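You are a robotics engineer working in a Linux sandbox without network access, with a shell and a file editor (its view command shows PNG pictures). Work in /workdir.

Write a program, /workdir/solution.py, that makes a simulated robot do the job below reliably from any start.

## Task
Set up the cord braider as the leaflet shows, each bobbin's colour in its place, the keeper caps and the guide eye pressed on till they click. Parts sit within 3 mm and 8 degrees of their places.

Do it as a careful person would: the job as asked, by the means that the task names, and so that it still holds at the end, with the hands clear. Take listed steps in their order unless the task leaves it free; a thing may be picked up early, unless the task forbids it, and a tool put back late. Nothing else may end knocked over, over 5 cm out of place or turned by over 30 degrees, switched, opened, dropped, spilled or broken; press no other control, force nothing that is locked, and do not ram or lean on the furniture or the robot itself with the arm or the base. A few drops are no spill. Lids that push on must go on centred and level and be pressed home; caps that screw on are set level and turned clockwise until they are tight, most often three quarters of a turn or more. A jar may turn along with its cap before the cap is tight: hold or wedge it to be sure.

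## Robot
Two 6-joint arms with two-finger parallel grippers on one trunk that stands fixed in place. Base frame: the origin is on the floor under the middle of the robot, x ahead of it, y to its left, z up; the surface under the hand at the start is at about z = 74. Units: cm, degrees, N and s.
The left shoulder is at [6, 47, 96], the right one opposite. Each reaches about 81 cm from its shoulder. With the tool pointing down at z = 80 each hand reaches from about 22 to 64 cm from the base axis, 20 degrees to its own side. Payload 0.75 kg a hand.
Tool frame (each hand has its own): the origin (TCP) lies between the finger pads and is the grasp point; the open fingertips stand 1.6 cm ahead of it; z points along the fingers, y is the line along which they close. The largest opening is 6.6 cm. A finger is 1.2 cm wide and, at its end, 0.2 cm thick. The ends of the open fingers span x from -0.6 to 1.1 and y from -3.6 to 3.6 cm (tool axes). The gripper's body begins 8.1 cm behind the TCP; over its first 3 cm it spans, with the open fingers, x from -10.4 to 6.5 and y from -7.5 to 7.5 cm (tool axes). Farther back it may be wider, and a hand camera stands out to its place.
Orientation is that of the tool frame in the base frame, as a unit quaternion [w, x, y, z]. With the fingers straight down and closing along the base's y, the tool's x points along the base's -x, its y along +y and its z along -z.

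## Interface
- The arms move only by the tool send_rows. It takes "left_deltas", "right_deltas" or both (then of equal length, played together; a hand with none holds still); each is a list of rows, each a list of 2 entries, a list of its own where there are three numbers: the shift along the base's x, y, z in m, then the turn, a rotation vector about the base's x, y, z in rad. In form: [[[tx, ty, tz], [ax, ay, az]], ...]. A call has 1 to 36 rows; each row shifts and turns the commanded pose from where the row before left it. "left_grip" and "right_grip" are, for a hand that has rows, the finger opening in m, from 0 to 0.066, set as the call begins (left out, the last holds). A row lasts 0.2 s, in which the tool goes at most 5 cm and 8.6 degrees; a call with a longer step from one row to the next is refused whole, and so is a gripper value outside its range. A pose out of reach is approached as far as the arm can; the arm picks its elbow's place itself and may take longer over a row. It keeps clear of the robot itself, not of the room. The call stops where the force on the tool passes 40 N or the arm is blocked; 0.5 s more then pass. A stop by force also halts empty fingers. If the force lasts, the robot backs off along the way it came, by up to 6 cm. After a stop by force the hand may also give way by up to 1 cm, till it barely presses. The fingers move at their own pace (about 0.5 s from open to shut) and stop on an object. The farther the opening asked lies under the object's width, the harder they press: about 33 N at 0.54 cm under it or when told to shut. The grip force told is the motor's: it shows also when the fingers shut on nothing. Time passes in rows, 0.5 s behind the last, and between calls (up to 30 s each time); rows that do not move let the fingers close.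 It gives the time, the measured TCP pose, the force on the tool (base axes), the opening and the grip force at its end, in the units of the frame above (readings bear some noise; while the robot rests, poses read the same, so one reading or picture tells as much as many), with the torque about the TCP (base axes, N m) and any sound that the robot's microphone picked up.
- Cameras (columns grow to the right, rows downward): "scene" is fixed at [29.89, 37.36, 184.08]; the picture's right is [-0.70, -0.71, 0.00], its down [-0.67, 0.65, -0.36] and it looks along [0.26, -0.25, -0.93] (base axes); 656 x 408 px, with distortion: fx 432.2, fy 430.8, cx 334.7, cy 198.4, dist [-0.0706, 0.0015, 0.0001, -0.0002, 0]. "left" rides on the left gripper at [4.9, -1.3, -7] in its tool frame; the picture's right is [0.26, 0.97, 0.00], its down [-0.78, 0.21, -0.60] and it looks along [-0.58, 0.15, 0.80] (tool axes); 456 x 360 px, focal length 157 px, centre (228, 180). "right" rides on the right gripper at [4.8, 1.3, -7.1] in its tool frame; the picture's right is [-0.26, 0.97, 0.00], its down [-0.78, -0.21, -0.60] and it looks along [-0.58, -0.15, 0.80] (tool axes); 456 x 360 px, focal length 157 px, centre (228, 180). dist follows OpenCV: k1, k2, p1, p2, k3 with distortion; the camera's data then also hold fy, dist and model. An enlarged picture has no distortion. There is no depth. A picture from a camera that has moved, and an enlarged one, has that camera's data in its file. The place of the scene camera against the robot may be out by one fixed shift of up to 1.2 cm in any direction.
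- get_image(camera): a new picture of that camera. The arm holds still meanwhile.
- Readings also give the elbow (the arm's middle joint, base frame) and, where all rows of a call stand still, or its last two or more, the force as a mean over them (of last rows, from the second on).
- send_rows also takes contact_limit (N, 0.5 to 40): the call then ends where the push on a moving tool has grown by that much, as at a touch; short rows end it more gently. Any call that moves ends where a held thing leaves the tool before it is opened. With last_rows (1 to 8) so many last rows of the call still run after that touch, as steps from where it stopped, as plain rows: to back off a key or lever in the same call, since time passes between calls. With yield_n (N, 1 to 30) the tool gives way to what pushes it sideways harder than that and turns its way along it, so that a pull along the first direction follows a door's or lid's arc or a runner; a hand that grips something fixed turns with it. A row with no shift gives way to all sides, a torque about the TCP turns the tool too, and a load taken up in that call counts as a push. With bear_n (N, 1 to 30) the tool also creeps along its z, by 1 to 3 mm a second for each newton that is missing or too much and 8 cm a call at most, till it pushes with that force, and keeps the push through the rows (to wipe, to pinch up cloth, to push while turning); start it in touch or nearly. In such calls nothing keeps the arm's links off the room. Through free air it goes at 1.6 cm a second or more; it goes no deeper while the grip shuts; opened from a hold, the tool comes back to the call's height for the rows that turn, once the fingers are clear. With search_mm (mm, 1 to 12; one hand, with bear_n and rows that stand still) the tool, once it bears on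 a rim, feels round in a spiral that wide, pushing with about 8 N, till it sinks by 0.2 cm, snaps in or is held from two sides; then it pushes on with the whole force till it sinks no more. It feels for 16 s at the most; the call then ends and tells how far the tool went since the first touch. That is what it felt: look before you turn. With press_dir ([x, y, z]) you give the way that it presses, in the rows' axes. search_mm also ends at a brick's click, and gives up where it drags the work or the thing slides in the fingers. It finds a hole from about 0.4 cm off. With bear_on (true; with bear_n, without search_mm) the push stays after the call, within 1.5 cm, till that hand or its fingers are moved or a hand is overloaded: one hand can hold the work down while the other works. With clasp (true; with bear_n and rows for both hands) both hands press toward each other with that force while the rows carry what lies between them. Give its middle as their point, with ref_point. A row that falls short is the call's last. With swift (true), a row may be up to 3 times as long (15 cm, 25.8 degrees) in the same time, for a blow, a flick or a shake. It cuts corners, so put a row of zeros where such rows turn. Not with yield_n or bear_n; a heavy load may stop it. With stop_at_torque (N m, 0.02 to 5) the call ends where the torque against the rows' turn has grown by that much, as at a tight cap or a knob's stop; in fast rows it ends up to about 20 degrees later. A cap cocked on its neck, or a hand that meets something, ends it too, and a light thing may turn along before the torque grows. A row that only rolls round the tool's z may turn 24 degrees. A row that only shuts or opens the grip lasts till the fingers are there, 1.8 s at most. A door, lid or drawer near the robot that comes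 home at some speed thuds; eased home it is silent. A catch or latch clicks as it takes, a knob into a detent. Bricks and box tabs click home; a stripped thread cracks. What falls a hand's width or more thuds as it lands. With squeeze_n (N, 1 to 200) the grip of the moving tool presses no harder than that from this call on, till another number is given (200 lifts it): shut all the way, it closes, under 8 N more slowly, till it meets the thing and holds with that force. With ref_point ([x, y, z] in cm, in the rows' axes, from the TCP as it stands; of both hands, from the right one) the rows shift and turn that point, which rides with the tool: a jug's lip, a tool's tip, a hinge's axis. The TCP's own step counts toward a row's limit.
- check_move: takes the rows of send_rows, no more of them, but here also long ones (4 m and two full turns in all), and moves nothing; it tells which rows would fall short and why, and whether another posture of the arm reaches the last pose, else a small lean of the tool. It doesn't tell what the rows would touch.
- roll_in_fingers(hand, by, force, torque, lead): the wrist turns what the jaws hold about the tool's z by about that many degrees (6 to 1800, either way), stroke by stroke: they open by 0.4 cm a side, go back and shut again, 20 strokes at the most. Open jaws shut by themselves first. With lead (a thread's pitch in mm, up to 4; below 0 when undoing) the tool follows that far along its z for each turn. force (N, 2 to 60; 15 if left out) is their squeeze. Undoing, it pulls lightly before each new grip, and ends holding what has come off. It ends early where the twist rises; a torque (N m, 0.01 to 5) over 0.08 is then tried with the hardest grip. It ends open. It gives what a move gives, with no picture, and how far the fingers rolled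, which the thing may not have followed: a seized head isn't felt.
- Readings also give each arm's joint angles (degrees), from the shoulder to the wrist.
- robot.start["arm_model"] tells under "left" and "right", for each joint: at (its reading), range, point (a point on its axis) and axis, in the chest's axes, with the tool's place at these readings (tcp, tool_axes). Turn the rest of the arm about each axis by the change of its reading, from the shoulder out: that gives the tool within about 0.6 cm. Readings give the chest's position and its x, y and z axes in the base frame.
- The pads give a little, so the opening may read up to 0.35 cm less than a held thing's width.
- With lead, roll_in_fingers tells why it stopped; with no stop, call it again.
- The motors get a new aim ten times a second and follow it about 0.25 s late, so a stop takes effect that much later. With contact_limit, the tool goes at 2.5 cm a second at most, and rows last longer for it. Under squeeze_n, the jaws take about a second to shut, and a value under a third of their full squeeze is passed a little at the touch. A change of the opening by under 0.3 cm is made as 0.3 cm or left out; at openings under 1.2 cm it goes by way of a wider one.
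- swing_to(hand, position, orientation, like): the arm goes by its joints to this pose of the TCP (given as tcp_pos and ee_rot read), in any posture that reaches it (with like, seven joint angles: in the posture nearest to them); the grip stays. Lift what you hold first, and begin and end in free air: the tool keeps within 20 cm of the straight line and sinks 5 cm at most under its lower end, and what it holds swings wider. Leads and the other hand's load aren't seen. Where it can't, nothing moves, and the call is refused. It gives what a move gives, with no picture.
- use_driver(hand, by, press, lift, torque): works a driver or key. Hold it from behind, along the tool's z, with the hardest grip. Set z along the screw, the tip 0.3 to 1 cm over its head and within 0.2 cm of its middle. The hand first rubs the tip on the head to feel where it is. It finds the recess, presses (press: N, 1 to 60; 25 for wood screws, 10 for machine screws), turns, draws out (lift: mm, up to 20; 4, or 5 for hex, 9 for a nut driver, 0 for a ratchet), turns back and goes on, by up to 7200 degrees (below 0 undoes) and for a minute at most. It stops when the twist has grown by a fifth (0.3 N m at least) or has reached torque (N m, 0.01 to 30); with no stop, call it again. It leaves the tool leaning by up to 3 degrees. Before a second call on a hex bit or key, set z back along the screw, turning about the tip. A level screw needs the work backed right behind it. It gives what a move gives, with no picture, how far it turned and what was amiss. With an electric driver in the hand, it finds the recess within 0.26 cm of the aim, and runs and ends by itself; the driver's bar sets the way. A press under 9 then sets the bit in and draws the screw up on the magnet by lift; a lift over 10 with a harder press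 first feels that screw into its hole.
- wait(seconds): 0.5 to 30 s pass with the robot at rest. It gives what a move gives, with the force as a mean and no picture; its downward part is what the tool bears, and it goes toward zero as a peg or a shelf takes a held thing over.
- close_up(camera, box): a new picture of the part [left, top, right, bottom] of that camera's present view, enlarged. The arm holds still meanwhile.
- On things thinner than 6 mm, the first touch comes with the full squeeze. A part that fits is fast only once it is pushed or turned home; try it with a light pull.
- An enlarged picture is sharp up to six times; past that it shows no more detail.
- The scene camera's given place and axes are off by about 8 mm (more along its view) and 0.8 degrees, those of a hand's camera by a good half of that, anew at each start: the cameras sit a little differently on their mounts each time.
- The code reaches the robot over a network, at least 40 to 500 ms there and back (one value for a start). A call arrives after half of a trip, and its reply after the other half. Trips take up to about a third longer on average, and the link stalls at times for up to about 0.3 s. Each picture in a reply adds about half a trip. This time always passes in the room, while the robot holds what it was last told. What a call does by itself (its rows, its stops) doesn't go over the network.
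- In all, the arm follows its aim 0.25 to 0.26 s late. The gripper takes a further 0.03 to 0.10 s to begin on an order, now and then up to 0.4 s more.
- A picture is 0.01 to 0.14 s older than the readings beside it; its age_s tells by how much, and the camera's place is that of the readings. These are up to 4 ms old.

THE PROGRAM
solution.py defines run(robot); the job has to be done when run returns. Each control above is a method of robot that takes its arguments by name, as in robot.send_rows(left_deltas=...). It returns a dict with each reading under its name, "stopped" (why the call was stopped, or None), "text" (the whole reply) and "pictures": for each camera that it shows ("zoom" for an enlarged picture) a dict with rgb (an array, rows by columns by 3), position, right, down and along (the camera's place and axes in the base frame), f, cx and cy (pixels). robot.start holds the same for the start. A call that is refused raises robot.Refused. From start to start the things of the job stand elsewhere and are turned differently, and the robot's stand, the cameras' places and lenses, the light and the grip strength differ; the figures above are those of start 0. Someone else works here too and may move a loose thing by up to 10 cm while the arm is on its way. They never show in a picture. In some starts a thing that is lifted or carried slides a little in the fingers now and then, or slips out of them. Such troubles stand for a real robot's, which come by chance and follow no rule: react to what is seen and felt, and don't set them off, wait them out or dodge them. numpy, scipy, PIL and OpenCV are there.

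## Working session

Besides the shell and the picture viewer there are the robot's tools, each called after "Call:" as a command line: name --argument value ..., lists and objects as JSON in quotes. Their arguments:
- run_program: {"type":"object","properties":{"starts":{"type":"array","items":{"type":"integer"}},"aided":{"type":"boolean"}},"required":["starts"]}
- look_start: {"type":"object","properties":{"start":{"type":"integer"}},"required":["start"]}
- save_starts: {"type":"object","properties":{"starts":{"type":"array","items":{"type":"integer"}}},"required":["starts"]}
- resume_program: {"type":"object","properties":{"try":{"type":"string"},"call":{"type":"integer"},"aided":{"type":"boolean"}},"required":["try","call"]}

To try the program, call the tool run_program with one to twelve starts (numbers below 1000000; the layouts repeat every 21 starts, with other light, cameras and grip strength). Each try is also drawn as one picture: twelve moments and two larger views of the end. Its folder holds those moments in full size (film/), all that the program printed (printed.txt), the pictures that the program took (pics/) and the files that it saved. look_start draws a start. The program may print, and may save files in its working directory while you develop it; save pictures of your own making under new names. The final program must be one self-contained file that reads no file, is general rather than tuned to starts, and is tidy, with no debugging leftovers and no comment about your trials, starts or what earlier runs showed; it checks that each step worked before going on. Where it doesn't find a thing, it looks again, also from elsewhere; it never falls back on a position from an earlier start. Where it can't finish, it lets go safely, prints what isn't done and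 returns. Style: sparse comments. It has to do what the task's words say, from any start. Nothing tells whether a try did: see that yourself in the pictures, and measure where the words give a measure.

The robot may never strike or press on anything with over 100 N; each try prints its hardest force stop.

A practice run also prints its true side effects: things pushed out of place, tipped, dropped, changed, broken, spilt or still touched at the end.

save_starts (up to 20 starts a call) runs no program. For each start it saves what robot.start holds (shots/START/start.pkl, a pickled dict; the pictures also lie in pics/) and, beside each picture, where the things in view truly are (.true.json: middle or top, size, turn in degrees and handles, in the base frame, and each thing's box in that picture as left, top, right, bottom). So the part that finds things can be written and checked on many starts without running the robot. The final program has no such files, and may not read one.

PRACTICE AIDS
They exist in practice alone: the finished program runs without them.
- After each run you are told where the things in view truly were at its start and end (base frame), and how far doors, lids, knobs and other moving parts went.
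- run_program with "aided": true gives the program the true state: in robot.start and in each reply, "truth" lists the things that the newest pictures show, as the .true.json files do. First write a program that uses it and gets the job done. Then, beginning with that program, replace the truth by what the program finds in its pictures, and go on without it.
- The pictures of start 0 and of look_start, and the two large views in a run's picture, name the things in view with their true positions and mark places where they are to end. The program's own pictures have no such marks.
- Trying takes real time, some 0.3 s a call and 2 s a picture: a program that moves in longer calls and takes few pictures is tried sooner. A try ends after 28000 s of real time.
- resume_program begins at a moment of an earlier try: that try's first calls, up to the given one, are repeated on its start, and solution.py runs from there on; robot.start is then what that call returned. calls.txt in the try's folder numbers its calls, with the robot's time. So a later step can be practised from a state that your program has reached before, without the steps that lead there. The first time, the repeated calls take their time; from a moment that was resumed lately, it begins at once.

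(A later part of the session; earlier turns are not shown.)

```bash
cd /workdir; cat src/d_view.py src/f_arm.py
```

```text
# ---------------------------------------------------------------- pictures

class View:
    """A picture with its camera pose T; blockers are (shape, pose in the camera frame) pairs."""

    def __init__(self, picture, T=None, blockers=()):
        self.rgb = np.asarray(picture["rgb"], np.float32)
        self.f = np.array([picture["f"], picture.get("fy", picture["f"])])
        self.centre = np.array([picture["cx"], picture["cy"]]) - 0.5
        self.k = picture["dist"][:2] if "dist" in picture else (0, 0)
        self.size = np.array(self.rgb.shape[1::-1])
        self.T = camera_pose(picture) if T is None else T
        self.blockers = list(blockers)
        c = np.log(self.rgb[::4, ::4].reshape(-1, 3) + 3)
        brown = np.all((c[:, :2] - c[:, 1:] > 0.08) & (c[:, :2] - c[:, 1:] < 0.42), axis=1)
        self.table = np.median(c[brown] if brown.any() else c, axis=0)
        self.tone = np.log(cv2.GaussianBlur(self.rgb, (0, 0), 0.7) + 0.6 * np.median(self.rgb) + 10)

    def local(self, X):
        return (np.asarray(X, float) - self.T[:3, 3]) @ self.T[:3, :3]

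    def project(self, X):
        C = self.local(X)
        n = C[..., :2] / np.maximum(C[..., 2:], 0.3)
        r2 = np.minimum((n * n).sum(-1, keepdims=True), 2.0)
        return n * (1 + self.k[0] * r2 + self.k[1] * r2 * r2) * self.f + self.centre

    def ray(self, u):
        n = m = (np.asarray(u, float) - self.centre) / self.f
        for _ in range(6):
            r2 = (n * n).sum(-1, keepdims=True)
            n = m / (1 + self.k[0] * r2 + self.k[1] * r2 * r2)
        return unit(np.concatenate([n, np.ones_like(n[..., :1])], -1) @ self.T[:3, :3].T)

    def on_level(self, u, z):
        d = self.ray(u)
        return self.T[:3, 3] + d * (z - self.T[2, 3]) / np.minimum(d[..., 2:], -1e-3)

    def scale(self, T):
        """Pixels to the centimetre at the origin of T."""
        return self.f[0] / max(self.local(T[:3, 3])[2], 0.5 * norm(self.local(T[:3, 3])))

    def inside(self, u, margin=2):
        return np.all((u >= margin) & (u <= self.size - 1 - margin), axis=-1)

    def shows(self, X, others=()):
        C = self.local(X)
        seen = self.inside(self.project(X)) & (C[:, 2] > 1)
        skin = 2.5 / self.f[0]
        for shape, T in self.blockers + [(s, inv(self.T) @ P) for s, P in others]:
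            back = inv(T)
            seen[seen] = ~shape.hides(back[:3, 3], apply(back, C[seen]), -skin * norm(T[:3, 3]))
        return seen

    def crop(self, X, margin):
        u, part_view = self.project(X), copy.copy(self)
        lo = np.clip(u.min(0) - margin, 0, self.size - 8).astype(int)
        hi = np.clip(u.max(0) + margin, lo + 8, self.size).astype(int)
        part_view.rgb, part_view.tone = (image[lo[1]:hi[1], lo[0]:hi[0]] for image in (self.rgb, self.tone))
        part_view.centre, part_view.size = self.centre - lo, hi - lo
        return part_view

    def cover(self, items, grow):
        """A mask of what the blockers and the (shape, pose) items cover, widened by grow pixels."""
        mask = np.zeros(self.size[::-1], np.uint8)
        for shape, T in [(shape, self.T @ P) for shape, P in self.blockers] + items:
            for corners in shape.corners:
                if self.local(apply(T, corners))[:, 2].max() > 1:
                    cv2.fillConvexPoly(mask, cv2.convexHull(self.project(apply(T, corners)).astype(np.int32)), 1)
        return cv2.dilate(mask, np.ones((2 * grow + 1,) * 2, np.uint8))

    def tints(self, u):
        """The tint at each of a two-dimensional array of pixels; none outside the picture."""
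        rgb, known = sample(self.rgb, u), TINTS[:, 1:] * [1, 1, 0.25]
        c = (np.log(rgb + 3) - self.table) @ [[1, 0, 1 / 12], [-1, 1, 1 / 12], [0, -1, 1 / 12]]
        nearest = (c @ known.T - 0.5 * norm(known) ** 2).argmax(-1)
        return TINTS[nearest, 0].astype(int) * (self.inside(u) & rgb.any(-1))

    def outline(self, shape, T, others=()):
        """World points, pixels, picture normals and contrast signs of the visible edges."""
        rows = shape.edges(apply(inv(T), self.T[:3, 3]))
        rows = rows[self.shows(apply(T, rows[:, :3]), others)]
        X = apply(T, rows[:, :3])
        u = self.project(X)
        t = unit(self.project(X + 0.01 * rows[:, 3:6] @ T[:3, :3].T) - u)
        return X, u, np.c_[-t[:, 1], t[:, 0]], rows[:, 6]

    def steps(self, u, n, sign, reach):
        """Offsets and strengths of the colour steps along each normal."""
        s = np.arange(-reach - 2, reach + 3)
        line = u[:, None] + s[None, :, None] * n[:, None]
        side = 1.5 * np.c_[-n[:, 1], n[:, 0]][:, None]
        a, b, c = (sample(self.tone, line + k * side) for k in (-1, 0, 1))
        mean = (a + b + c) / 3
        g = (mean[:, 2:] - mean[:, :-2]) / 2
        m = norm(g) * (g.sum(-1) * sign[:, None] >= 0)
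        lo, mid, hi = m[:, :-2], m[:, 1:-1], m[:, 2:]
        peak = (mid > lo) & (mid >= hi) & (mid > 0.012) & (norm(a - c)[:, 2:-2] / 3 < 0.6 * mid + 0.005)
        shift = np.clip(0.5 * (hi - lo) / np.maximum(2 * mid - lo - hi, 1e-6), -0.5, 0.5)
        return s[2:-2] + shift, peak * mid ** 2 / (mid ** 2 + 0.04 ** 2)


def camera_pose(picture):
    axes = np.array([picture["right"], picture["down"], picture["along"]], float).T
    return pose(picture["position"], rot(rotvec(axes)))


def sample(image, u):
    u = np.asarray(u, np.float32)
    return cv2.remap(image, u[..., 0], u[..., 1], cv2.INTER_LINEAR, borderMode=cv2.BORDER_REPLICATE)


class Fit:
    """A fitted pose, the share of its visible edges that were found, their count, and how firmly they hold it."""

    def __init__(self, T, share=0.0, count=0, info=np.zeros((6, 6)), pull=np.zeros(6)):
        self.T, self.share, self.count, self.info, self.pull = T, share, count, info, pull


def edge_terms(shape, T, view, reach, others=()):
    X, u, n, sign = view.outline(shape, T, others)
    if len(X) == 0:
        return np.zeros((0, 6)), np.zeros((0, 2 * reach + 1)), np.zeros((0, 2 * reach + 1))
    G = np.stack([((view.project(X + 0.01 * e) - u) * n).sum(1) * 100 for e in np.eye(3)], 1)
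    return (np.c_[G, np.cross(X - T[:3, 3], G)], *view.steps(u, n, sign, reach))


def refine(shape, T, views, sigma, reach=6, others=(), prior=None):
    """Pulls the shape's edges onto those in the views; sigma is the covariance about the prior."""
    prior = T if prior is None else prior
    stiff = np.linalg.inv(sigma)
    for span in (reach, max(3, reach // 2), 3):
        J, where, strength = map(np.vstack, zip(*[edge_terms(shape, T, v, span, others) for v in views]))
        if len(J) < 8:
            return Fit(T)
        d, pull = np.zeros(6), offset(prior, T)
        for width in np.geomspace(span / 2, 0.6, 6):
            w = strength * np.exp(-0.5 * ((where - (J @ d)[:, None]) / width) ** 2)
            w /= w.sum(1, keepdims=True) + 0.25
            info = J.T @ (J * w.sum(1)[:, None])
            d = np.linalg.solve(info + stiff, J.T @ (w * where).sum(1) + stiff @ pull)
        T = nudged(T, d)
    found = (strength * (np.abs(where - (J @ d)[:, None]) < 1.3)).max(1)
    return Fit(T, float(np.minimum(found / 0.35, 1).mean()), len(J), info, stiff @ offset(T, prior))


def slide(shape, T, view, reach, others=(), keep=3):
    """The best places for the shape when slid across the picture by up to reach pixels: (score, its point, pixel)."""
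    X, u, n, sign = view.outline(shape, T, others)
    if len(X) < 8:
        return []
    pick = np.linspace(0, len(X) - 1, min(len(X), 160)).astype(int)
    u, n, sign = u[pick], n[pick], sign[pick]
    step = max(1.5, reach / 22)
    tone = cv2.GaussianBlur(view.tone, (0, 0), 0.6 * step)
    gx, gy = (cv2.Sobel(tone, cv2.CV_32F, *o, scale=step / 8) for o in ((1, 0), (0, 1)))
    s = np.arange(-round(reach / step), round(reach / step) + 1) * step
    shifts = np.stack(np.meshgrid(s, s), -1).reshape(-1, 2)
    at = u[:, None] + shifts
    ax, ay = sample(gx, at), sample(gy, at)
    nx, ny = n.astype(np.float32).T[:, :, None, None]
    across, along = ax * nx + ay * ny, ay * nx - ax * ny
    m = np.maximum(norm(across) - 1.5 * norm(along), 0) * (across.sum(-1) * sign[:, None] >= 0) * view.inside(at)
    score = (m / (m + 0.05)).mean(0).reshape(len(s), len(s)).astype(np.float32)
    peaks = np.flatnonzero(score >= cv2.dilate(score, np.ones((5, 5))))
    peaks = peaks[np.argsort(-score.flat[peaks])[:keep]]
    return [(score.flat[i], apply(inv(T), X.mean(0)), view.project(X.mean(0)) + shifts[i]) for i in peaks]


def locate(shape, guesses, view, sigma, reach, others=(), tries=3):
    """Finds the shape within reach pixels of where one of the guessed poses puts it."""
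    guesses = np.reshape(guesses, (-1, 4, 4))
    found = [(*s, T) for T in guesses for s in slide(shape, T, view, reach, others)]
    fits = [Fit(guesses[0])]
    for _, point, pixel, T in sorted(found, key=lambda s: -s[0])[:tries]:
        for _ in range(2):
            X = apply(T, point)
            G = (view.project(X + 0.01 * np.eye(3)) - view.project(X)).T * 100 @ lever(X - T[:3, 3])[:3]
            T = nudged(T, sigma @ G.T @ np.linalg.solve(G @ sigma @ G.T + np.eye(2), pixel - view.project(X)))
        fits.append(refine(shape, T, [view], sigma, int(np.clip(reach / 4, 4, 10)), others))
    return max(fits, key=lambda f: f.share * min(f.count, 60))


# ---------------------------------------------------------------- arm control

DEAD_BAND = np.array([0.32, 0.85, -0.5, 0.18, 0.15, 0.35]) * DEG
JOINT_LOW = np.array([-120, -60, 25, -150, 14, -165]) * DEG
JOINT_HIGH = np.array([120, 68.5, 158, 150, 118, 165]) * DEG
# Calibration state: shoulder shift, joint offsets, camera mount, and joint errors that fade with travel.
SHOULDER, ZERO, MOUNT, LOCAL = slice(0, 3), slice(3, 9), slice(9, 15), slice(15, 21)
LOCAL_SPREAD = np.array([0.12, 0.2, 0.25, 0.3, 0.4, 0.3]) * DEG
CALIBRATION_SPREAD = np.r_[[0.9] * 3, np.array([1.5, 2, 2.5, 3, 3.5, 3]) * DEG, [0.7] * 3, [0.4 * DEG] * 3, LOCAL_SPREAD]
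FIT_FLOOR = np.diag(np.r_[[0.015] * 3, [0.05 * DEG] * 3] ** 2)


class Trouble(Exception):
    """A step did not go as planned."""


class Lost(Trouble):
    """The held part left the fingers."""


class Link:
    """The robot's controls. A click can be reported by any of them, so all replies are listened to."""

    def __init__(self, robot):
        self.robot, self.start, self.clicks = robot, robot.start, 0

    def call(self, control, **arguments):
        try:
            reply = getattr(self.robot, control)(**arguments)
        except self.robot.Refused as refusal:
            raise Trouble("refused: %s" % refusal)
        self.clicks += len(re.findall("heard.*(?:snap|click)", reply["text"]))
        heard(reply)  #D
        return reply

    def picture(self, camera, box=None):
        if box is None:
            return self.call("get_image", camera=camera)["pictures"][camera]
        return self.call("close_up", camera=camera, box=np.round(box).astype(int).tolist())["pictures"]["zoom"]

    def view(self, camera, lens, points=None, margin=0.0):
        """A picture through the lens, enlarged on the points if there are any."""
        if points is None:
            return View(self.picture(camera), lens.T, lens.blockers)
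        u = np.clip(lens.project(points), 0, lens.size)
        pad = margin * lens.f[0] / max(lens.local(points)[:, 2].min(), 3)
        half = lens.size / 2 * np.clip(((np.ptp(u, axis=0) + 2 * pad) / lens.size).max(), 1 / 6, 1)
        middle = np.clip((u.min(0) + u.max(0)) / 2, half, lens.size - half)
        view = View(self.picture(camera, np.r_[middle - half, middle + half]), lens.T, lens.blockers)
        view.table = lens.table
        return view

    def mosaic(self, camera, lens, points):
        """One large picture, pieced together from a plain one and enlarged ones of the points."""
        spots, size = lens.project(points), (3.3 * lens.size).astype(int)
        n = (np.stack(np.meshgrid(*map(np.arange, size)), -1) + 0.5 - size / 2) / (3 * lens.f[0])
        rays = apply(lens.T, 100 * np.dstack([n, np.ones(size[::-1])]))
        view = self.view(camera, lens)
        u = view.project(rays)
        rgb = sample(view.rgb, u) * view.inside(u, 1)[..., None]
        for cell in itertools.product(range(3), repeat=2):
            box = np.clip(np.array([np.subtract(cell, 0.03), np.add(cell, 1.03)]) / 3, 0, 1) * lens.size
            if np.all((spots > box[0]) & (spots < box[1]), axis=1).any():
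                view = View(self.picture(camera, box.ravel()), lens.T)
                u = view.project(rays)
                inside = view.inside(u, 1) & rgb.any(-1)
                piece = sample(view.rgb, u)[inside]
                rgb[inside] = piece * np.median((rgb[inside][::16] + 1) / (piece[::16] + 1), axis=0)
        return View(dict(rgb=rgb, f=3 * lens.f[0], cx=size[0] / 2, cy=size[1] / 2), lens.T, lens.blockers)


class Arm:
    """One arm. Joint angles are as read; poses are true ones, by a calibration learnt from its camera.

    The joints rest at about self.aim when self.command is commanded; the difference is their sag.
    """

    def __init__(self, link, name):
        self.link, self.name = link, name
        self.side = 1 if name == "left" else -1
        model = link.start["arm_model"][name]
        self.shoulder = np.add(link.start["chest position"], model["point"][1])
        self.x, self.P = np.zeros(21), np.diag(CALIBRATION_SPREAD ** 2)
        self.q = None
        self.read(link.start)
        self.command, self.aim, self.lead = self.q, self.q, np.zeros(6)
        picture = link.start["pictures"][name]
        self.given_mount = inv(forward(self.shoulder, self.q)) @ camera_pose(picture)
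        self.first_view = View(picture)
        self.held, self.hold, self.calibrated = None, None, False

    def read(self, reply):
        name, sense = self.name, -self.side
        self.posture = list(reply[name + "_joint angles"])
        q = np.radians(self.posture)[[0, 1, 3, 4, 5, 6]] * [sense, 1, 1, sense, 1, sense]
        w, *xyz = reply[name + "_ee_rot"]
        T, J = forward(self.shoulder, q), jacobian(q)
        weight = 1 / np.r_[[0.01] * 3, [0.001] * 3]
        miss = offset(pose(reply[name + "_tcp_pos"], Rotation.from_quat([*xyz, w]).as_matrix()), T)
        A = J * weight[:, None]
        q = q + np.linalg.solve(A.T @ A + np.eye(6) / 0.0006 ** 2, A.T @ (miss * weight))
        if self.q is not None:
            fade = np.ones(21)
            fade[LOCAL] = np.exp(-norm(q - self.q) / 1.2 - 0.01)
            self.x *= fade
            self.P = self.P * np.outer(fade, fade) + np.diag((1 - fade ** 2) * CALIBRATION_SPREAD ** 2)
        self.q, self.gap = q, reply[name + "_finger_gap"]
        self.force = np.array(reply.get(name + "_mean force", reply[name + "_contact_force"]))

    def chain(self, q=None):
        return self.shoulder + self.x[SHOULDER], (self.q if q is None else q) + self.x[ZERO] + self.x[LOCAL]

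    def tool(self, q=None):
        return forward(*self.chain(q))

    def limbs(self, q=None):
        """The upper arm, the forearm, the hand and what it holds."""
        T = self.tool(q)
        joints = [self.chain()[0], elbow(*self.chain(q)), T[:3, 3] - HAND * T[:3, 2]]
        limbs = [Thing(LIMB, pose(a, swing(EZ, b - a))) for a, b in zip(joints, joints[1:])] + [Thing(HAND_SHAPE, T)]
        return limbs + ([Thing(self.held.shape, T @ self.hold)] if self.held else [])

    def mount(self):
        return nudged(self.given_mount, self.x[MOUNT])

    def joints(self, T):
        return inverse(self.shoulder + self.x[SHOULDER], T) - self.x[ZERO] - self.x[LOCAL]

    def reaches(self, T):
        q = self.joints(T)
        return np.all((q >= JOINT_LOW) & (q <= JOINT_HIGH), axis=-1)

    def sensitivity(self, point):
        """How the calibration moves a point that rides with the camera."""
        T, J = self.tool(), jacobian(self.chain()[1])
        H = np.zeros((6, 21))
        H[:3, SHOULDER] = np.eye(3)
        H[:, ZERO] = H[:, LOCAL] = lever(point - T[:3, 3]) @ J
        H[:, MOUNT] = lever(point - (T @ self.mount())[:3, 3]) @ np.kron(np.eye(2), T[:3, :3])
        return H

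    def learn(self, H, fit, expected, floor=FIT_FLOOR):
        """Kalman update from a thing seen at fit.T that is known to be at expected; H moves its seen pose."""
        soften = np.linalg.inv(np.eye(6) + fit.info @ floor)
        info, drive = soften @ fit.info, soften @ (fit.info @ offset(expected, fit.T) - fit.pull)
        gain = self.P @ H.T @ np.linalg.inv(np.eye(6) + info @ H @ self.P @ H.T)
        self.x = self.x + gain @ drive
        self.P = self.P - gain @ info @ H @ self.P

    def anchor(self):
        """Gives the command as a whole pose, since rows only add to whatever was commanded before."""
        T = forward(self.shoulder, self.command)
        quaternion = np.roll(Rotation.from_matrix(T[:3, :3]).as_quat(), 1)
        with contextlib.suppress(Trouble):
            self.read(self.link.call("swing_to", hand=self.name, position=T[:3, 3].tolist(),
                                     orientation=quaternion.tolist(), like=self.posture))
            self.aim, self.lead = self.q, np.zeros(6)

    def send(self, path, gap=None):
        """Runs one row for each set of joint angles in path."""
        for first in range(0, len(path), 36):
            aims = np.array([self.aim, *path[first:first + 36]])
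            commands = aims + self.command - self.aim
            poses = forward(self.shoulder, commands)
            steps = [offset(b, a) for a, b in zip(poses, poses[1:])]
            call = {self.name + "_deltas": [[(d[:3] / 100).tolist(), d[3:].round(9).tolist()] for d in steps]}
            if gap is not None:
                call[self.name + "_grip"] = gap / 100
            reply = self.link.call("send_rows", **call)
            self.read(reply)
            self.command, self.aim = commands[-1], aims[-1]
            if reply["stopped"] or "out of reach" in reply["text"]:
                self.command, self.aim, self.lead = self.q, self.q, np.zeros(6)
                if self.held and "left the tool" in str(reply["stopped"]):
                    raise Lost("the %s slipped out of the fingers" % self.held.kind.name)
                raise Trouble(reply["stopped"] or "the %s hand fell short" % self.name)

    def ramp(self, goal, speed=4.0, start=None):
        start = self.aim if start is None else start
        a, b = (forward(self.shoulder, q) for q in (start, goal))
        n = max(norm(offset(b, a)[:3]) / speed, np.abs(goal - start).max() / (1.6 * speed * DEG), 1)
        for n in range(int(np.ceil(n)), 400):
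            path = [start + (goal - start) * k / n for k in range(n + 1)]
            poses = forward(self.shoulder, np.array(path))
            steps = np.array([offset(b, a) for a, b in zip(poses, poses[1:])])
            if norm(steps[:, :3]).max() < 1.15 * speed and norm(steps[:, 3:]).max() < 8 * DEG:
                break
        return path[1:]

    def line(self, T, speed=1.5, start=None):
        start = self.tool(self.aim if start is None else start)
        d = offset(T, start)
        n = int(np.ceil(max(norm(d[:3]) / speed, norm(d[3:]) / (3 * DEG), 1)))
        path = [self.joints(nudged(start, d * k / n)) for k in range(1, n + 1)]
        if not np.isfinite(path).all() or np.abs(np.diff([self.aim, *path], axis=0)).max() > 25 * DEG:
            raise Trouble("no straight way for the %s hand" % self.name)
        return path

    def settle(self, path):
        """Runs the path, then works the joints' friction loose with a dying wiggle."""
        wiggle = [path[-1] + (-1) ** k * a * DEAD_BAND for k, a in enumerate(np.linspace(2.2, 0.3, 8))]
        self.send([*path, *np.minimum(wiggle, JOINT_HIGH + DEG), path[-1]])
        self.aim, self.lead = self.q, np.zeros(6)

    def go(self, T, within=0.1):
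        """Goes straight to T and corrects till the readings are within that distance of it."""
        self.settle(self.line(T))
        for _ in range(5):
            miss = offset(T, self.tool())
            note("    go", miss / SCALE)  #D
            if norm(miss[:3]) < within and norm(miss[3:]) < 0.8 * DEG + 0.1 * within:
                break
            if miss[2] < -0.3 and self.force[2] > 11:
                raise Trouble("something holds the %s hand up" % self.name)
            self.creep(T)

    def creep(self, T, learn=0.7):
        """Eases toward T, leading each joint by as much as it has been lagging."""
        goal, band = self.joints(T), np.abs(DEAD_BAND)
        way = np.clip((goal - self.q) / (0.12 * DEG), -1, 1)
        lag = self.lead + learn * (self.aim - self.q - self.lead)
        self.lead = lag + way * np.maximum(0.7 * band - lag * np.sign(way), 0)
        self.follow(T)

    def follow(self, T, speed=0.5):
        path = self.line(T, speed, self.aim - self.lead)
        self.send([q + self.lead for q in path + path[-1:] * 2])

    def grip(self, gap):
        self.send([self.aim] * 3, gap)

    def lens(self, q=None):
        """The hand's camera at these joint angles, with the fingers and what they hold before it."""
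        lens, back = copy.copy(self.first_view), inv(self.mount())
        lens.T = self.tool(q) @ self.mount()
        lens.blockers = [(fingers(round(self.gap, 1)), back)] + ([(self.held.shape, back @ self.hold)] if self.held else [])
        return lens

    def view(self, points=None, margin=0.0):
        return self.link.view(self.name, self.lens(), points, margin)
```

```bash
cd /workdir; cat src/g_find.py src/h_plan.py
```

```text
# ---------------------------------------------------------------- finding things

TABLE_TOP = (19, 82, -70, 70)


def level_grid(x0, x1, y0, y1, z, step):
    x, y = np.meshgrid(np.arange(x0, x1, step), np.arange(y0, y1, step), indexing="ij")
    return np.stack([x, y, np.full_like(x, z)], -1)


def placed(things):
    return [(t.shape, t.T) for t in things]


def occluders(view, thing, things):
    line = np.linspace(view.T[:3, 3], thing.T[:3, 3], 60)
    size = norm(thing.box() - thing.T[:3, 3]).max()
    return placed(t for t in things if t is not thing and t.distance(line).min() < size + 1)


def likeness(view, thing, things):
    """The shares of the thing's visible spots that have its own tints and the table's, and the share that is visible."""
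    seen = view.tints(view.project(thing.spots()[None]))[0]
    weights = thing.kind.weights * view.shows(thing.spots(), occluders(view, thing, things)) * (seen > 0)
    total = max(weights.sum(), 1e-6)
    return weights @ (seen & thing.kind.paints > 0) / total, weights @ (seen == BROWN) / total, total


def overflow(view, thing, things):
    """The share of a rim round the thing's picture that has the thing's tints with nothing else to explain them."""
    width = int(0.3 * view.scale(thing.T)) + 1
    rim = view.cover(placed([thing]), 2 * width) > view.cover(placed([thing] + things), width)
    if not rim.any():
        return 0.0
    return np.mean(view.tints(np.argwhere(rim)[None, ::3, ::-1]) & np.bitwise_or.reduce(thing.kind.paints) > 0)


def seeds(view, tint, things, region, cell=0.2):
    """Yields the pixels at the hearts of patches of the tint that none of the things explains, the widest first."""
    u = view.project(level_grid(*region, TABLE, cell))
    mask = (view.tints(u) & tint > 0).astype(np.uint8)
    if tint & GREY:
        mask[sample(view.cover(placed(things[:1]), 4), u) > 0] = 0
    mask = cv2.morphologyEx(mask, cv2.MORPH_CLOSE, cv2.getStructuringElement(cv2.MORPH_ELLIPSE, (7, 7)))
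    rank = 1 - 0.4 * sample(view.cover(placed(things[:1]), 4), u).astype(np.float32)
    for _ in range(12):
        mask[sample(view.cover(placed(things[1:]), 3), u) > 0] = 0
        width = cv2.distanceTransform(np.pad(mask, 1), cv2.DIST_L2, 5)[1:-1, 1:-1] * cell
        width *= (width > 0.55) * (width < (8 if tint == WOOD else 3.6)) * (width >= cv2.dilate(width, np.ones((7, 7))))
        heart = np.unravel_index(np.argmax(width * rank), mask.shape)
        if width[heart] * rank[heart] == 0:
            return
        cv2.circle(rank, (int(heart[1]), int(heart[0])), int((1.5 * width[heart] + 1) / cell), 0, -1)
        yield u[heart]


def supports(view, u, things):
    """The heights of the table and of the flat tops on which something that shows at pixel u may lie."""
    levels = {TABLE}
    for thing in things:
        for centre, half, _ in [] if thing.loose else thing.shape.bodies:
            top = apply(thing.T, centre + half[2] * EZ)[2]
            if half[:2].min() > 2 and abs(thing.distance(view.on_level(u, top + 0.9) - 0.9 * EZ)) < 0.3:
                levels.add(top)
    return levels


def candidates(view, kind, tint, u, rest):
    """For each heading, how well the kind's tints can agree with the picture near pixel u, and in which pose."""
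    yaws = [0] if kind.turned and abs(rest[2, 2]) > 0.99 else np.arange(0, 2 * np.pi, min(1.2 / kind.size, 0.3))
    for T in [turn(yaw * EZ) @ rest for yaw in yaws]:
        spots = apply(T, kind.spots)
        anchors = spots[kind.paints & tint > 0]
        anchors = np.vstack([anchors[::2], (anchors[1::2] + anchors.mean(0)) / 2, anchors.mean(0)])
        shifts = view.on_level(u, anchors[:, 2:]) - anchors
        seen = view.tints(view.project(spots + shifts[:, None]))
        score = np.where(seen & kind.paints, 1, 0.35 * (seen != BROWN)) @ kind.weights
        yield score.max(), pose(shifts[score.argmax()]) @ T


def evidence(view, thing, fit, things):
    """How strongly the view speaks for the thing at the fitted pose; above 1 it is believed."""
    thing.T = fit.T
    own, _, visible = likeness(view, thing, things)
    spill = overflow(view, thing, things)
    apart = min(t.distance(thing.spots()).min() for t in things) > -0.35 or thing.sunk
    LOGS.append((thing.kind.name, fit.T, fit.share, fit.count, own, visible, apart, spill))  #D
    plausible = apart and visible > 0.5 and own > 0.5 and spill < 0.3
    return (fit.share - 0.5) * np.sqrt(fit.count) * (own - spill) * (1.25 if thing.upright() else 1) if plausible else 0


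def identify(view, kind, tint, u, things):
    """The pose in which a thing of the kind best explains what shows round pixel u, if any does."""
    levels = supports(view, u, things) if kind.loose else [TABLE]
    groups = [sorted(candidates(view, kind, tint, u, raised(rest, level)), key=lambda c: -c[0])[:14]
              for rest in kind.rests for level in levels]
    least, found = max(0.5, max(group[0][0] for group in groups) - 0.2), [(0.9, None)]
    for guesses in filter(None, ([T for score, T in group if score > least] for group in groups)):
        thing = part(kind, guesses[0])
        reach = int((1.2 + 0.05 * kind.size) * view.scale(thing.T))
        near = view.crop(np.vstack([part(kind, T).box() for T in guesses]), 2 * reach + 12)
        sigma, others = spread([1, 1, 0.1, 1, 1, 8]), occluders(view, thing, things)
        fit = locate(kind.shape, guesses, near, sigma, reach, others, min(len(guesses) + 1, 4))
        found.append((evidence(near, thing, fit, things), fit.T))
    return max(found, key=lambda f: f[0])[1]


def missing(things):
    return [kind for kind, count in COUNTS.items() if sum(t.kind is kind for t in things) < count]


def find_missing(view, things, places=(), region=TABLE_TOP):
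    """Adds what the view shows of the missing things, at the given places or in the region. things[0] is the base."""
    for place in places:
        if place.kind in missing(things):
            thing, reach = copy.copy(place), int(0.4 * view.scale(place.T)) + 3
            near = view.crop(place.box(), 2 * reach + 12)
            fit = locate(place.shape, place.T, near, spread([0.2, 0.2, 0.4, 1, 1, 1]), reach, occluders(view, place, things))
            if fit.share > 0.65 and evidence(near, thing, fit, things) > 1.5:
                things.append(copy.copy(place))
    for kind, tint, pieces in SOUGHT:
        rest = [t for t in things if len(pieces) == 1 or t.kind not in pieces]
        hearts = seeds(view, tint, rest, region)
        while next(iter(pieces)) in missing(things) and (u := next(hearts, None)) is not None:
            T = identify(view, kind, tint, u, rest)
            if T is not None:
                rest += [part(piece, T, sunk) for piece, sunk in pieces.items()]
                things[:] = rest


def find_leaflet(view, base):
    """The leaflet, by the line on which the large white sheet behind the base meets the table."""
    cells = level_grid(base[0, 3] + 11, 92, -60, 70, TABLE, 0.4)
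    white = (view.tints(view.project(cells)) & (WHITE | GREY) > 0).astype(np.uint8)
    count, labels, stats, _ = cv2.connectedComponentsWithStats(cv2.morphologyEx(white, cv2.MORPH_OPEN, np.ones((3, 3))))
    if count < 2:
        return []
    sheet = labels == 1 + stats[1:, cv2.CC_STAT_AREA].argmax()
    front = cells[sheet.argmax(0), np.arange(sheet.shape[1])][sheet.any(0)]
    lines = [(turn(a * DEG * EZ), front @ rot(a * DEG * EZ)) for a in np.arange(-20, 21, 0.5)]
    T, edge = max(((T, X[np.abs(X[:, 0] - x) < 0.5]) for T, X in lines for x in X[::8, 0]), key=lambda line: len(line[1]))
    return [Thing(LEAFLET, T @ pose((edge.min(0) + edge.max(0)) / 2, rot(25 * DEG * EY)))] if len(edge) > 50 else []


def base_guess(view, step=0.25):
    """The pose of the base at which its four dark rings show best."""
    X = level_grid(20, 80, -50, 50, DECK, step)
    tone = sample(view.tone.mean(-1), view.project(X))
    dark = np.clip(cv2.GaussianBlur(tone, (0, 0), 2.5) - tone, 0, 0.12)
    r = norm(np.mgrid[-16:17, -16:17].T) * step
    ring = np.exp(-((r - 3.15) / 0.25) ** 2) - 0.5 * np.exp(-((r - 3.15) / 0.5) ** 2)
    rings = cv2.filter2D(dark, -1, ring.astype(np.float32))
    found = []
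    for a in np.arange(-45, 45, 3) * DEG:
        spokes = np.round([rot((a + k * np.pi / 2) * EZ)[:2, 0] * 4.4 / step for k in range(4)]).astype(int)
        score = sum(np.roll(rings, tuple(s), (0, 1)) for s in spokes)
        found.append((score.max(), a, X.reshape(-1, 3)[score.argmax()]))
    _, a, at = max(found, key=lambda f: f[0])
    return pose(at, rot(a * EZ))


# ---------------------------------------------------------------- grasps, ways and routes

def clearance(X, slack, things, limit=3.0):
    """How near each set of points X[i] comes to the table or a thing. A point's slack is added, but not at a touch."""
    def eased(distance, slack):
        return np.minimum(distance + slack, 4 * distance)

    best = np.minimum(eased(X[..., 2] - TABLE, slack).min(1), limit)
    boxes = [t.box() for t in things]
    i, j = np.nonzero(X[..., 2] + slack < max(b[:, 2].max() for b in boxes) + limit)
    X, slack = X[i, j], slack[j]
    columns = X.T.copy()
    for thing, box in zip(things, boxes):
        lo, hi = box.min(0) - limit, box.max(0) + limit
        near = np.flatnonzero((columns[1] > lo[1]) & (columns[1] < hi[1]) & (columns[2] < hi[2] - slack))
        near = near[(columns[0, near] > lo[0]) & (columns[0, near] < hi[0])]
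        np.minimum.at(best, i[near], eased(thing.distance(X[near]), slack[near]))
    return best


def room(arm, q, gap, things, loaded=False):
    """The clearance of the hand and forearm at each set of joint angles; the fingertips need less of it."""
    if len(q) > 400:
        return np.concatenate([room(arm, some, gap, things, loaded) for some in np.array_split(q, 2)])
    T, points = arm.tool(q), hand_points(gap)
    slack = np.interp(points[:, 2], [-7, 0], [0, 0.9])
    if loaded:
        points = np.vstack([points, apply(arm.hold, arm.held.kind.points)])
        slack = np.r_[slack, np.full(len(arm.held.kind.points), 0.3)]
    wrist, bend = T[:, :3, 3] - HAND * T[:, :3, 2], elbow(*arm.chain(q))
    forearm = np.linspace(wrist, bend, 8, axis=1)
    return clearance(np.concatenate([apply(T, points), forearm], 1), np.r_[slack, [-3.0] * 8], things)


def posture_cost(q):
    _, lift, bend, twist, wrist, roll = (q / DEG).T
    over = np.stack([lift - 64, 45 - bend, 37 - bend, 28 - wrist, np.abs(twist) - 35, np.abs(roll) - 45], 1)
    return np.square(np.maximum(over, 0) / [2, 10, 1.8, 12, 60, 100]).sum(1)


def handling_costs(arm, T, thing, things):
    """The cost of taking or leaving the thing, as it lies, with the tool at each of the poses T."""
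    kind, cost = thing.kind, np.full(len(T), np.inf)
    high, cant = raised(T, thing.sunk + 2.5), T[:, 2, 1] * kind.turned
    lean = angle(T[:, :3, 2], -EZ) / DEG
    k = np.flatnonzero(arm.reaches(T) & arm.reaches(high) & (np.abs(cant) < 0.36) & (lean < (69 if thing.sunk else 180)))
    k = k[apply(T[k], BODY_POINTS[::7])[..., 2].min(1) > TABLE]
    if len(k):
        q, above = arm.joints(T[k]), arm.joints(high[k])
        clear = np.minimum(room(arm, q, kind.opening, things + [thing]), room(arm, above, kind.opening, things))
        fair_lean, fair_cant = (14, 0.05) if thing.snaps() else (22 if thing.sunk else 30, 0.15)
        cost[k] = (np.maximum(posture_cost(q), posture_cost(above)) + (lean[k] / fair_lean) ** 2 + (cant[k] / fair_cant) ** 2
                   + 12 * np.maximum(1.2 - clear, 0) ** 2 + 0.3 * (3 - clear) + np.where(clear < -0.5, np.inf, 0))
    return cost


def best_move(here, there):
    """The cost of the best move between places with these tables of costs by arm, turn and grasp, and its index."""
    total = here + there.min(1, keepdims=True)
    return total.min() + 5, np.unravel_index(total.argmin(), total.shape)


def best_route(tables, ends):
    """The cheapest series of moves (arm, turn, grasp, place) from the first place to one of the ends, and its cost."""
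    moves = [[best_move(here, there) for there in tables] for here in tables]
    costs, before = dijkstra(np.array([[m[0] for m in row] for row in moves]), indices=0, return_predecessors=True)
    place = min(ends, key=lambda end: costs[end])
    cost, route = costs[place], []
    while before[place] >= 0:
        route.insert(0, (*moves[before[place]][place][1], place))
        place = before[place]
    return cost, route


def within_reach(arm, T):
    """Joint angles for the tool poses, each drawn toward the shoulder as far as is needed."""
    d = T[..., :3, 3] - HAND * T[..., :3, 2] - arm.chain()[0]
    excess = np.maximum(norm(d[..., :2]) - np.sqrt(np.maximum(59.5 ** 2 - d[..., 2] ** 2, 0)), 0)
    return np.clip(arm.joints(pose(-unit(d * [1, 1, 0]) * excess[..., None]) @ T), JOINT_LOW, JOINT_HIGH)


def free_way(arm, goal, things):
    """Corner points, in joint angles, of a short and high way to the goal: a lazily checked road map."""
    ends, loaded, rng = np.array([arm.aim, goal]), arm.held is not None, np.random.default_rng(0)
    tools, at_ends = arm.tool(ends), room(arm, ends, arm.gap, things, loaded)
    hang = apply(arm.hold, arm.held.kind.points)[:, 2].max() if loaded else 1.6

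    def lack(q):
        away = norm(arm.tool(q)[:, None, :3, 3] - tools[:, :3, 3])
        return np.minimum((at_ends - 0.25 + 0.1 * away).min(1), 2.5) - room(arm, q, arm.gap, things, loaded)

    poses, lacks = [raised(T, h) for T in tools for h in (3, 6, 10, 14, 19, 25)], {}
    for extra, allowed in ((0, 0), (40, 0), (60, 0.3), (0, 0.9)):
        poses += [nudged(raised(tools[i % 2], rng.uniform(3, 26)), rng.normal(0, [5, 7, 1, 0.2, 0.2, 0.4]))
                  for i in range(extra)]
        nodes = np.vstack([ends, np.nan_to_num(within_reach(arm, np.array(poses)))])
        tips, usable = arm.tool(nodes)[:, :3, 3], lack(nodes) <= allowed
        low = np.maximum(89 + hang - tips[:, 2], 0)
        steps = np.abs(nodes - nodes[:, None]) @ [45, 45, 35, 15, 15, 8]
        cost = (3 + 0.3 * steps + norm((tips - tips[:, None])[..., :2]) * (1 + 0.25 * (low + low[:, None])))
        cost *= usable & usable[:, None]
        while (before := dijkstra(cost, indices=1, return_predecessors=True)[1])[0] >= 0:
            way = [0]
            while way[-1] != 1:
                way.append(before[way[-1]])
            for i, j in zip(way, way[1:]):
                if (i, j) not in lacks:
                    lacks[i, j] = lacks[j, i] = lack(np.linspace(nodes[i], nodes[j], int(steps[i, j] / 1.5) + 2)).max()
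                if lacks[i, j] > allowed:
                    cost[i, j] = cost[j, i] = 0
                    break
            else:
                return nodes[way[1:]]
    raise Trouble("no free way for the %s hand" % arm.name)
```

```bash
cd /workdir; cat src/i_cell.py
```

```text
# ---------------------------------------------------------------- moving about and looking

class Workcell:
    """The arms, the cameras and what they have found.

    The world's frame is the one in which the fixed camera sees the deck level and at its known height.
    """

    def __init__(self, robot):
        self.link = Link(robot)
        self.arms = [Arm(self.link, "left"), Arm(self.link, "right")]
        self.lens = View(robot.start["pictures"]["scene"])
        self.base, self.things = None, []
        self.parking = {arm: self.parking_pose(arm) for arm in self.arms}

    def parking_pose(self, arm):
        """A pose to the side; farther back if the arm would otherwise hide the table from the fixed camera."""
        cells = level_grid(24, 72, -40, 40, TABLE, 2).reshape(-1, 3)
        poses = [pose(arm.shoulder + 24 * rot(a * EZ)[:, 0] + 9 * EZ, hand_axes(a, 0))
                 for a in arm.side * np.radians([38, 110])]
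        side, back = (self.lens.shows(cells, placed(arm.limbs(arm.joints(T)))).mean() for T in poses)
        return poses[int(back > side + 0.04)]

    def other(self, arm):
        return self.arms[arm is self.arms[0]]

    def stand(self):
        return Thing(STAND, pose(np.mean([arm.x[SHOULDER] for arm in self.arms], 0)))

    def around(self, arm):
        """What the arm has to keep clear of."""
        return self.things + [self.stand()] + self.other(arm).limbs()

    def overhead(self):
        """The fixed camera, with the arms before it."""
        lens = copy.copy(self.lens)
        lens.blockers = [(t.shape, inv(lens.T) @ t.T) for arm in self.arms for t in arm.limbs()]
        return lens

    def overview(self, points=None, margin=0.0):
        return self.link.view("scene", self.overhead(), points, margin)

    def travel(self, arm, goal, settle=True):
        """Takes the arm to these joint angles by a free way."""
        if not np.isfinite(goal).all():
            raise Trouble("a pose is out of the %s arm's reach" % arm.name)
        path = [arm.aim]
        for corner in free_way(arm, goal, self.around(arm)):
            path += arm.ramp(corner, start=path[-1]) + [corner]
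        (arm.settle if settle else arm.send)(path[1:])

    def park(self, *arms):
        for arm in arms:
            if norm(offset(self.parking[arm], arm.tool())[:3]) > 4:
                self.travel(arm, arm.joints(self.parking[arm]), settle=False)

    def vantages(self, arm, target, distances, floor=TABLE):
        """Joint angles at which the hand's camera has the target just beyond the fingertips, at one of the distances."""
        azimuth, lean, far = np.reshape(np.meshgrid(np.arange(0, 360, 10), np.arange(-10, 60, 6), distances), (3, -1))
        R, M = hand_axes(azimuth * DEG, lean * DEG), arm.mount()
        T = pose(target - (R @ unit(M[:3, 2] - 0.25 * M[:3, 1])) * far[:, None] - R @ M[:3, 3], R)
        q = arm.joints(T[arm.reaches(T) & (T[:, 2, 3] > floor)])
        q = q[posture_cost(q) < 2.5]
        return q[room(arm, q, OPEN, self.around(arm)) > 2.5] if len(q) else q

    def find_base(self):
        guess = base_guess(self.overview())
        view = self.overview(apply(guess, [(x, y, 0) for x in (-9, 9) for y in (-18, 11)]), 1.5)
        sigma = spread([1.5, 1.5, 1.2, 1, 1, 5])
        fit = refine(BASE, locate(BASE, guess, view, sigma, 20).T, [view], sigma, 4, prior=guess)
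        if fit.share < 0.5:
            raise Trouble("the base does not show")
        eye = self.lens.T[:3, 3]
        level = pose(eye, swing(fit.T[:3, 2], EZ)) @ pose(-eye)
        level[2, 3] += DECK - (level @ fit.T)[2, 3]
        self.lens.T = level @ self.lens.T
        self.base = Thing(BASE, level @ fit.T)
        self.things = [self.base]

    def survey(self, places=()):
        """Looks for the missing things with the fixed camera, and returns its picture."""
        view = self.link.mosaic("scene", self.overhead(), level_grid(18, 80, -66, 62, TABLE, 3).reshape(-1, 3))
        if not any(t.shape is LEAFLET for t in self.things):
            self.things += find_leaflet(view, self.base.T)
        find_missing(view, self.things, places)
        shown(view, self.things)  #D
        return view

    def look_at(self, arms, points, distances, floor, slope):
        """Brings a hand to where its camera sees the most of the points, best along that downward slope."""
        middle, options = points.mean(0), []
        near = placed(t for t in self.things if t.distance(middle) < 20)
        for arm in arms:
            q = self.vantages(arm, middle, distances, floor)
            for one in q[::len(q) // 50 + 1]:
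                lens = arm.lens(one)
                ray = middle - lens.T[:3, 3]
                worth = lens.shows(points, near).mean() - norm(ray) / 100 - 0.3 * abs(unit(ray)[2] + slope)
                options.append((worth, arm, one))
        _, arm, q = max(options, key=lambda option: option[0], default=[None] * 3)
        if arm:
            self.travel(arm, q)
        return arm

    def inspect(self, points, places=()):
        """Looks for the missing things round the points with a hand's camera."""
        arm = self.look_at(self.arms, points, (22, 27, 33, 42), 91, 1.0)
        if not arm:
            return None
        view = self.link.mosaic(arm.name, arm.lens(), np.vstack([points + d for d in box_corners([-4] * 3, [4] * 3)]))
        region = np.c_[points.min(0) - 10, points.max(0) + 10][:2]
        find_missing(view, self.things, places, np.clip(region, *np.reshape(TABLE_TOP, (2, 2)).T[..., None]).ravel())
        shown(view, self.things)  #D
        self.park(arm)
        return view

    def confirm(self, thing):
        """Takes a second look, from a hand, at a part that seems not to stand upright."""
        self.things.remove(thing)
        count = len(self.things)
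        self.inspect(thing.spots())
        if not any(t.kind is thing.kind for t in self.things[count:]):
            self.things.append(thing)

    def search(self, view, places):
        """Looks from the hands wherever the view does not show bare table, till nothing is missing."""
        cells = level_grid(21, 77, -65, 61, TABLE + 0.6, 1.5).reshape(-1, 3)
        cells = cells[np.min([norm(cells - arm.shoulder) for arm in self.arms], 0) < 79]
        for leaflet in (t for t in self.things if t.shape is LEAFLET):
            cells = cells[leaflet.distance(cells + 1.5 * EZ * np.arange(20)[:, None, None]).min(0) > 1]
        for _ in range(10):
            cells[np.min([t.distance(cells) for t in self.things if not t.loose], 0) < 0.55, 2] += 0.5
        tints = view.tints(view.project(cells[None]))[0]
        hidden = ~view.shows(cells, placed(self.things))
        paints = np.bitwise_or.reduce([0] + [paint for kind in missing(self.things) for paint in kind.paints])
        weights = np.where(hidden, 1.0, 3 * (tints & paints > 0) + 0.05)
        for _ in range(7):
            weights *= np.min([t.distance(cells) for t in self.things], 0) > 0.5
            if not missing(self.things) or not weights.any():
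                return
            middle = cells[np.argmax([weights @ (norm(cells - cell) < 7) * (w > 0) for cell, w in zip(cells, weights)])]
            near = (norm(cells - middle) < 12) & (weights > 0)
            view = self.inspect(cells[near & (weights >= weights[near].mean() / 2)], places)
            weights[near] *= 0.5 * ~view.shows(cells[near], placed(self.things)) if view else 0

    def moved(self):
        """The things that the fixed camera no longer sees where they were."""
        view, gone = self.overview(), []
        for thing in (t for t in self.things if t.kind):
            _, bare, visible = likeness(view, thing, self.things)
            if bare * visible > 0.5:
                zoom = self.overview(thing.box(), 2)
                fit = locate(thing.shape, thing.T, zoom, spread([0.6, 0.6, 0.2, 1, 1, 3]), int(zoom.scale(thing.T)))
                note("  moved?", thing.kind.name, thing.T[:3, 3], bare, visible, fit.share)  #D
                gone += [thing] * (fit.share < 0.55)
        return gone

    def sight_fingers(self, arm, least):
        """Corrects the camera's place on the hand from a picture of the fingers."""
        T, shape = arm.tool(), copy.copy(fingers(arm.gap))
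        view = arm.view(apply(T, [(x, y, z) for x, z in ((0, 1.6), (1, -1)) for y in (-3.6, 3.6)]), 1.2)
        view.blockers, shape.hulls = [], []
        guesses = [pose(d * view.T[:3, 2]) @ T for d in np.arange(-9, 10) * 0.3]
        fit = locate(shape, guesses, view, spread([0.7] * 3 + [0.3] * 3, T), 45, tries=12)
        note(" fingers %.2f" % fit.share)  #D
        if fit.share > least:
            H = np.zeros((6, 21))
            H[:, MOUNT] = arm.sensitivity(fit.T[:3, 3])[:, MOUNT]
            arm.learn(H, fit, T)
        return fit.share > least

    def sight_base(self, arm, view=None):
        """Corrects the arm's calibration from a picture of the base."""
        B, H = self.base.T, arm.sensitivity(self.base.T[:3, 3])
        doubt = H @ arm.P @ H.T
        error = np.sqrt(np.diag(doubt)[:3].max())
        view = view or arm.view(apply(B, [(x, y, 0) for x in (-9, 9) for y in (-17, 11)]), 1 + error)
        reach = int(np.clip(3 * error * view.scale(B), 9, 70))
        fit = locate(BASE, B, view, 2 * doubt + 100 * FIT_FLOOR, reach, occluders(view, self.base, self.things))
        note(" base %.2f %d" % (fit.share, fit.count), offset(fit.T, B) / SCALE)  #D
        good = fit.share > 0.55 and fit.count > 60
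        if good:
            arm.learn(arm.sensitivity(fit.T[:3, 3]), fit, B)
        return good

    def calibrate(self, arm):
        used, seen, fingers_seen = [], 0, False
        for distances in ((34, 38), (26, 30, 34), (22, 26, 30), (22, 26, 30), (30, 38), (30, 38)):
            q = self.vantages(arm, self.base.T[:3, 3], distances, 92 if seen else 96)
            if len(q) and not (seen >= 3 and fingers_seen):
                novelty = np.min([norm((q - u) * [2, 2, 2, 1, 1, 0.5]) for u in used], 0) if used else 0
                used.append(q[np.argmax(novelty - 0.3 * posture_cost(q))])
                self.travel(arm, used[-1])
                fingers_seen = fingers_seen or self.sight_fingers(arm, 0.985 - 0.04 * len(used))
                seen += self.sight_base(arm)
        if not seen:
            raise Trouble("the %s hand's camera does not find the base" % arm.name)
        arm.calibrated = True
        self.park(arm)

    def sight(self, arm, thing, T, doubt):
        """Where the hand's camera finds the thing, within doubt of the pose T; None if it does not."""
        view = arm.view(apply(T, thing.shape.bounds()), doubt + 0.5)
        ahead = unit((T[:3, 3] - view.T[:3, 3]) * [1, 1, 0])
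        guesses = [pose(d * ahead) @ T for d in np.arange(-int(doubt), int(doubt) + 1)]
        tilt = 3 if not thing.upright() else 0.05 if thing.kind is ARCH else 1
        shift = pose(T[:3, 3] - thing.T[:3, 3])
        others = [(shape, shift @ P) for shape, P in occluders(view, thing, self.things)]
        sigma = spread([doubt, doubt, 0.4, tilt, tilt, 5])
        fit = locate(thing.shape, guesses, view, sigma, int(max(doubt * view.scale(T), 10)), others)
        own = likeness(view, part(thing.kind, fit.T), [t for t in self.things if t is not thing])[0]
        note(" sight #%d %.2f %d own %.2f" % (len(DEBUG), fit.share, fit.count, own), offset(fit.T, T) / SCALE)  #D
        DEBUG.append((view, [(thing.shape, fit.T)]))  #D
        return fit.T if fit.share > 0.5 and own > 0.4 else None

    def sight_held(self, arm):
        """Finds how the part sits in the fingers. The arch's bar hides its legs, so their tilt is left as it is."""
        shape, T = arm.held.shape, arm.tool()
        view = arm.view(apply(T @ arm.hold, shape.bounds()), 0.8)
        view.blockers.pop()
        tilt = 0.05 if arm.held.kind is ARCH else 2
        sigma = spread([0.3, 0.1, 0.3, tilt, 5, tilt], T @ pose(PAD), T @ arm.hold)
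        others = occluders(view, Thing(shape, T @ arm.hold), self.things)
        fit = locate(shape, T @ arm.hold, view, sigma, 16, others)
        if fit.share < 0.6:
            guesses = [T @ turn(a * DEG * EY) @ arm.hold for a in range(-30, 31, 6)]
            fit = max(fit, locate(shape, guesses, view, 4 * sigma, 45, others, 6), key=lambda f: f.share)
        note(" held #%d %.2f %d" % (len(DEBUG), fit.share, fit.count), offset(inv(T) @ fit.T, arm.hold) / SCALE, "gap", arm.gap)  #D
        DEBUG.append((view, [(shape, fit.T)]))  #D
        if fit.share > 0.5:
            arm.hold = inv(T) @ fit.T
        return fit.share > 0.5

    def sight_legs(self, arm, observer):
        """Finds the legs of the held arch with the other hand's camera."""
        self.sight_base(observer)
        arch = Thing(ARCH.shape, arm.tool() @ arm.hold)
        view = observer.view(arch.box(), 1)
        others = occluders(view, arch, self.things) + [(fingers(arm.gap), arm.tool())]
        bar = arch.T @ pose(EYE_SEAT)
        guesses = [bar @ turn(a * DEG * EX) @ inv(pose(EYE_SEAT)) for a in range(-4, 5, 2)]
        sigma = spread([0.15, 0.15, 0.15, 2, 0.7, 0.7], bar, arch.T)
        fit = max((refine(arch.shape, T, [view], sigma, 6, others, arch.T) for T in guesses), key=lambda f: f.share)
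        note(" legs #%d %.2f %d" % (len(DEBUG), fit.share, fit.count), offset(fit.T, arch.T) / SCALE)  #D
        DEBUG.append((view, [(arch.shape, fit.T)]))  #D
        if fit.share > 0.5:
            arm.hold = inv(arm.tool()) @ fit.T
```

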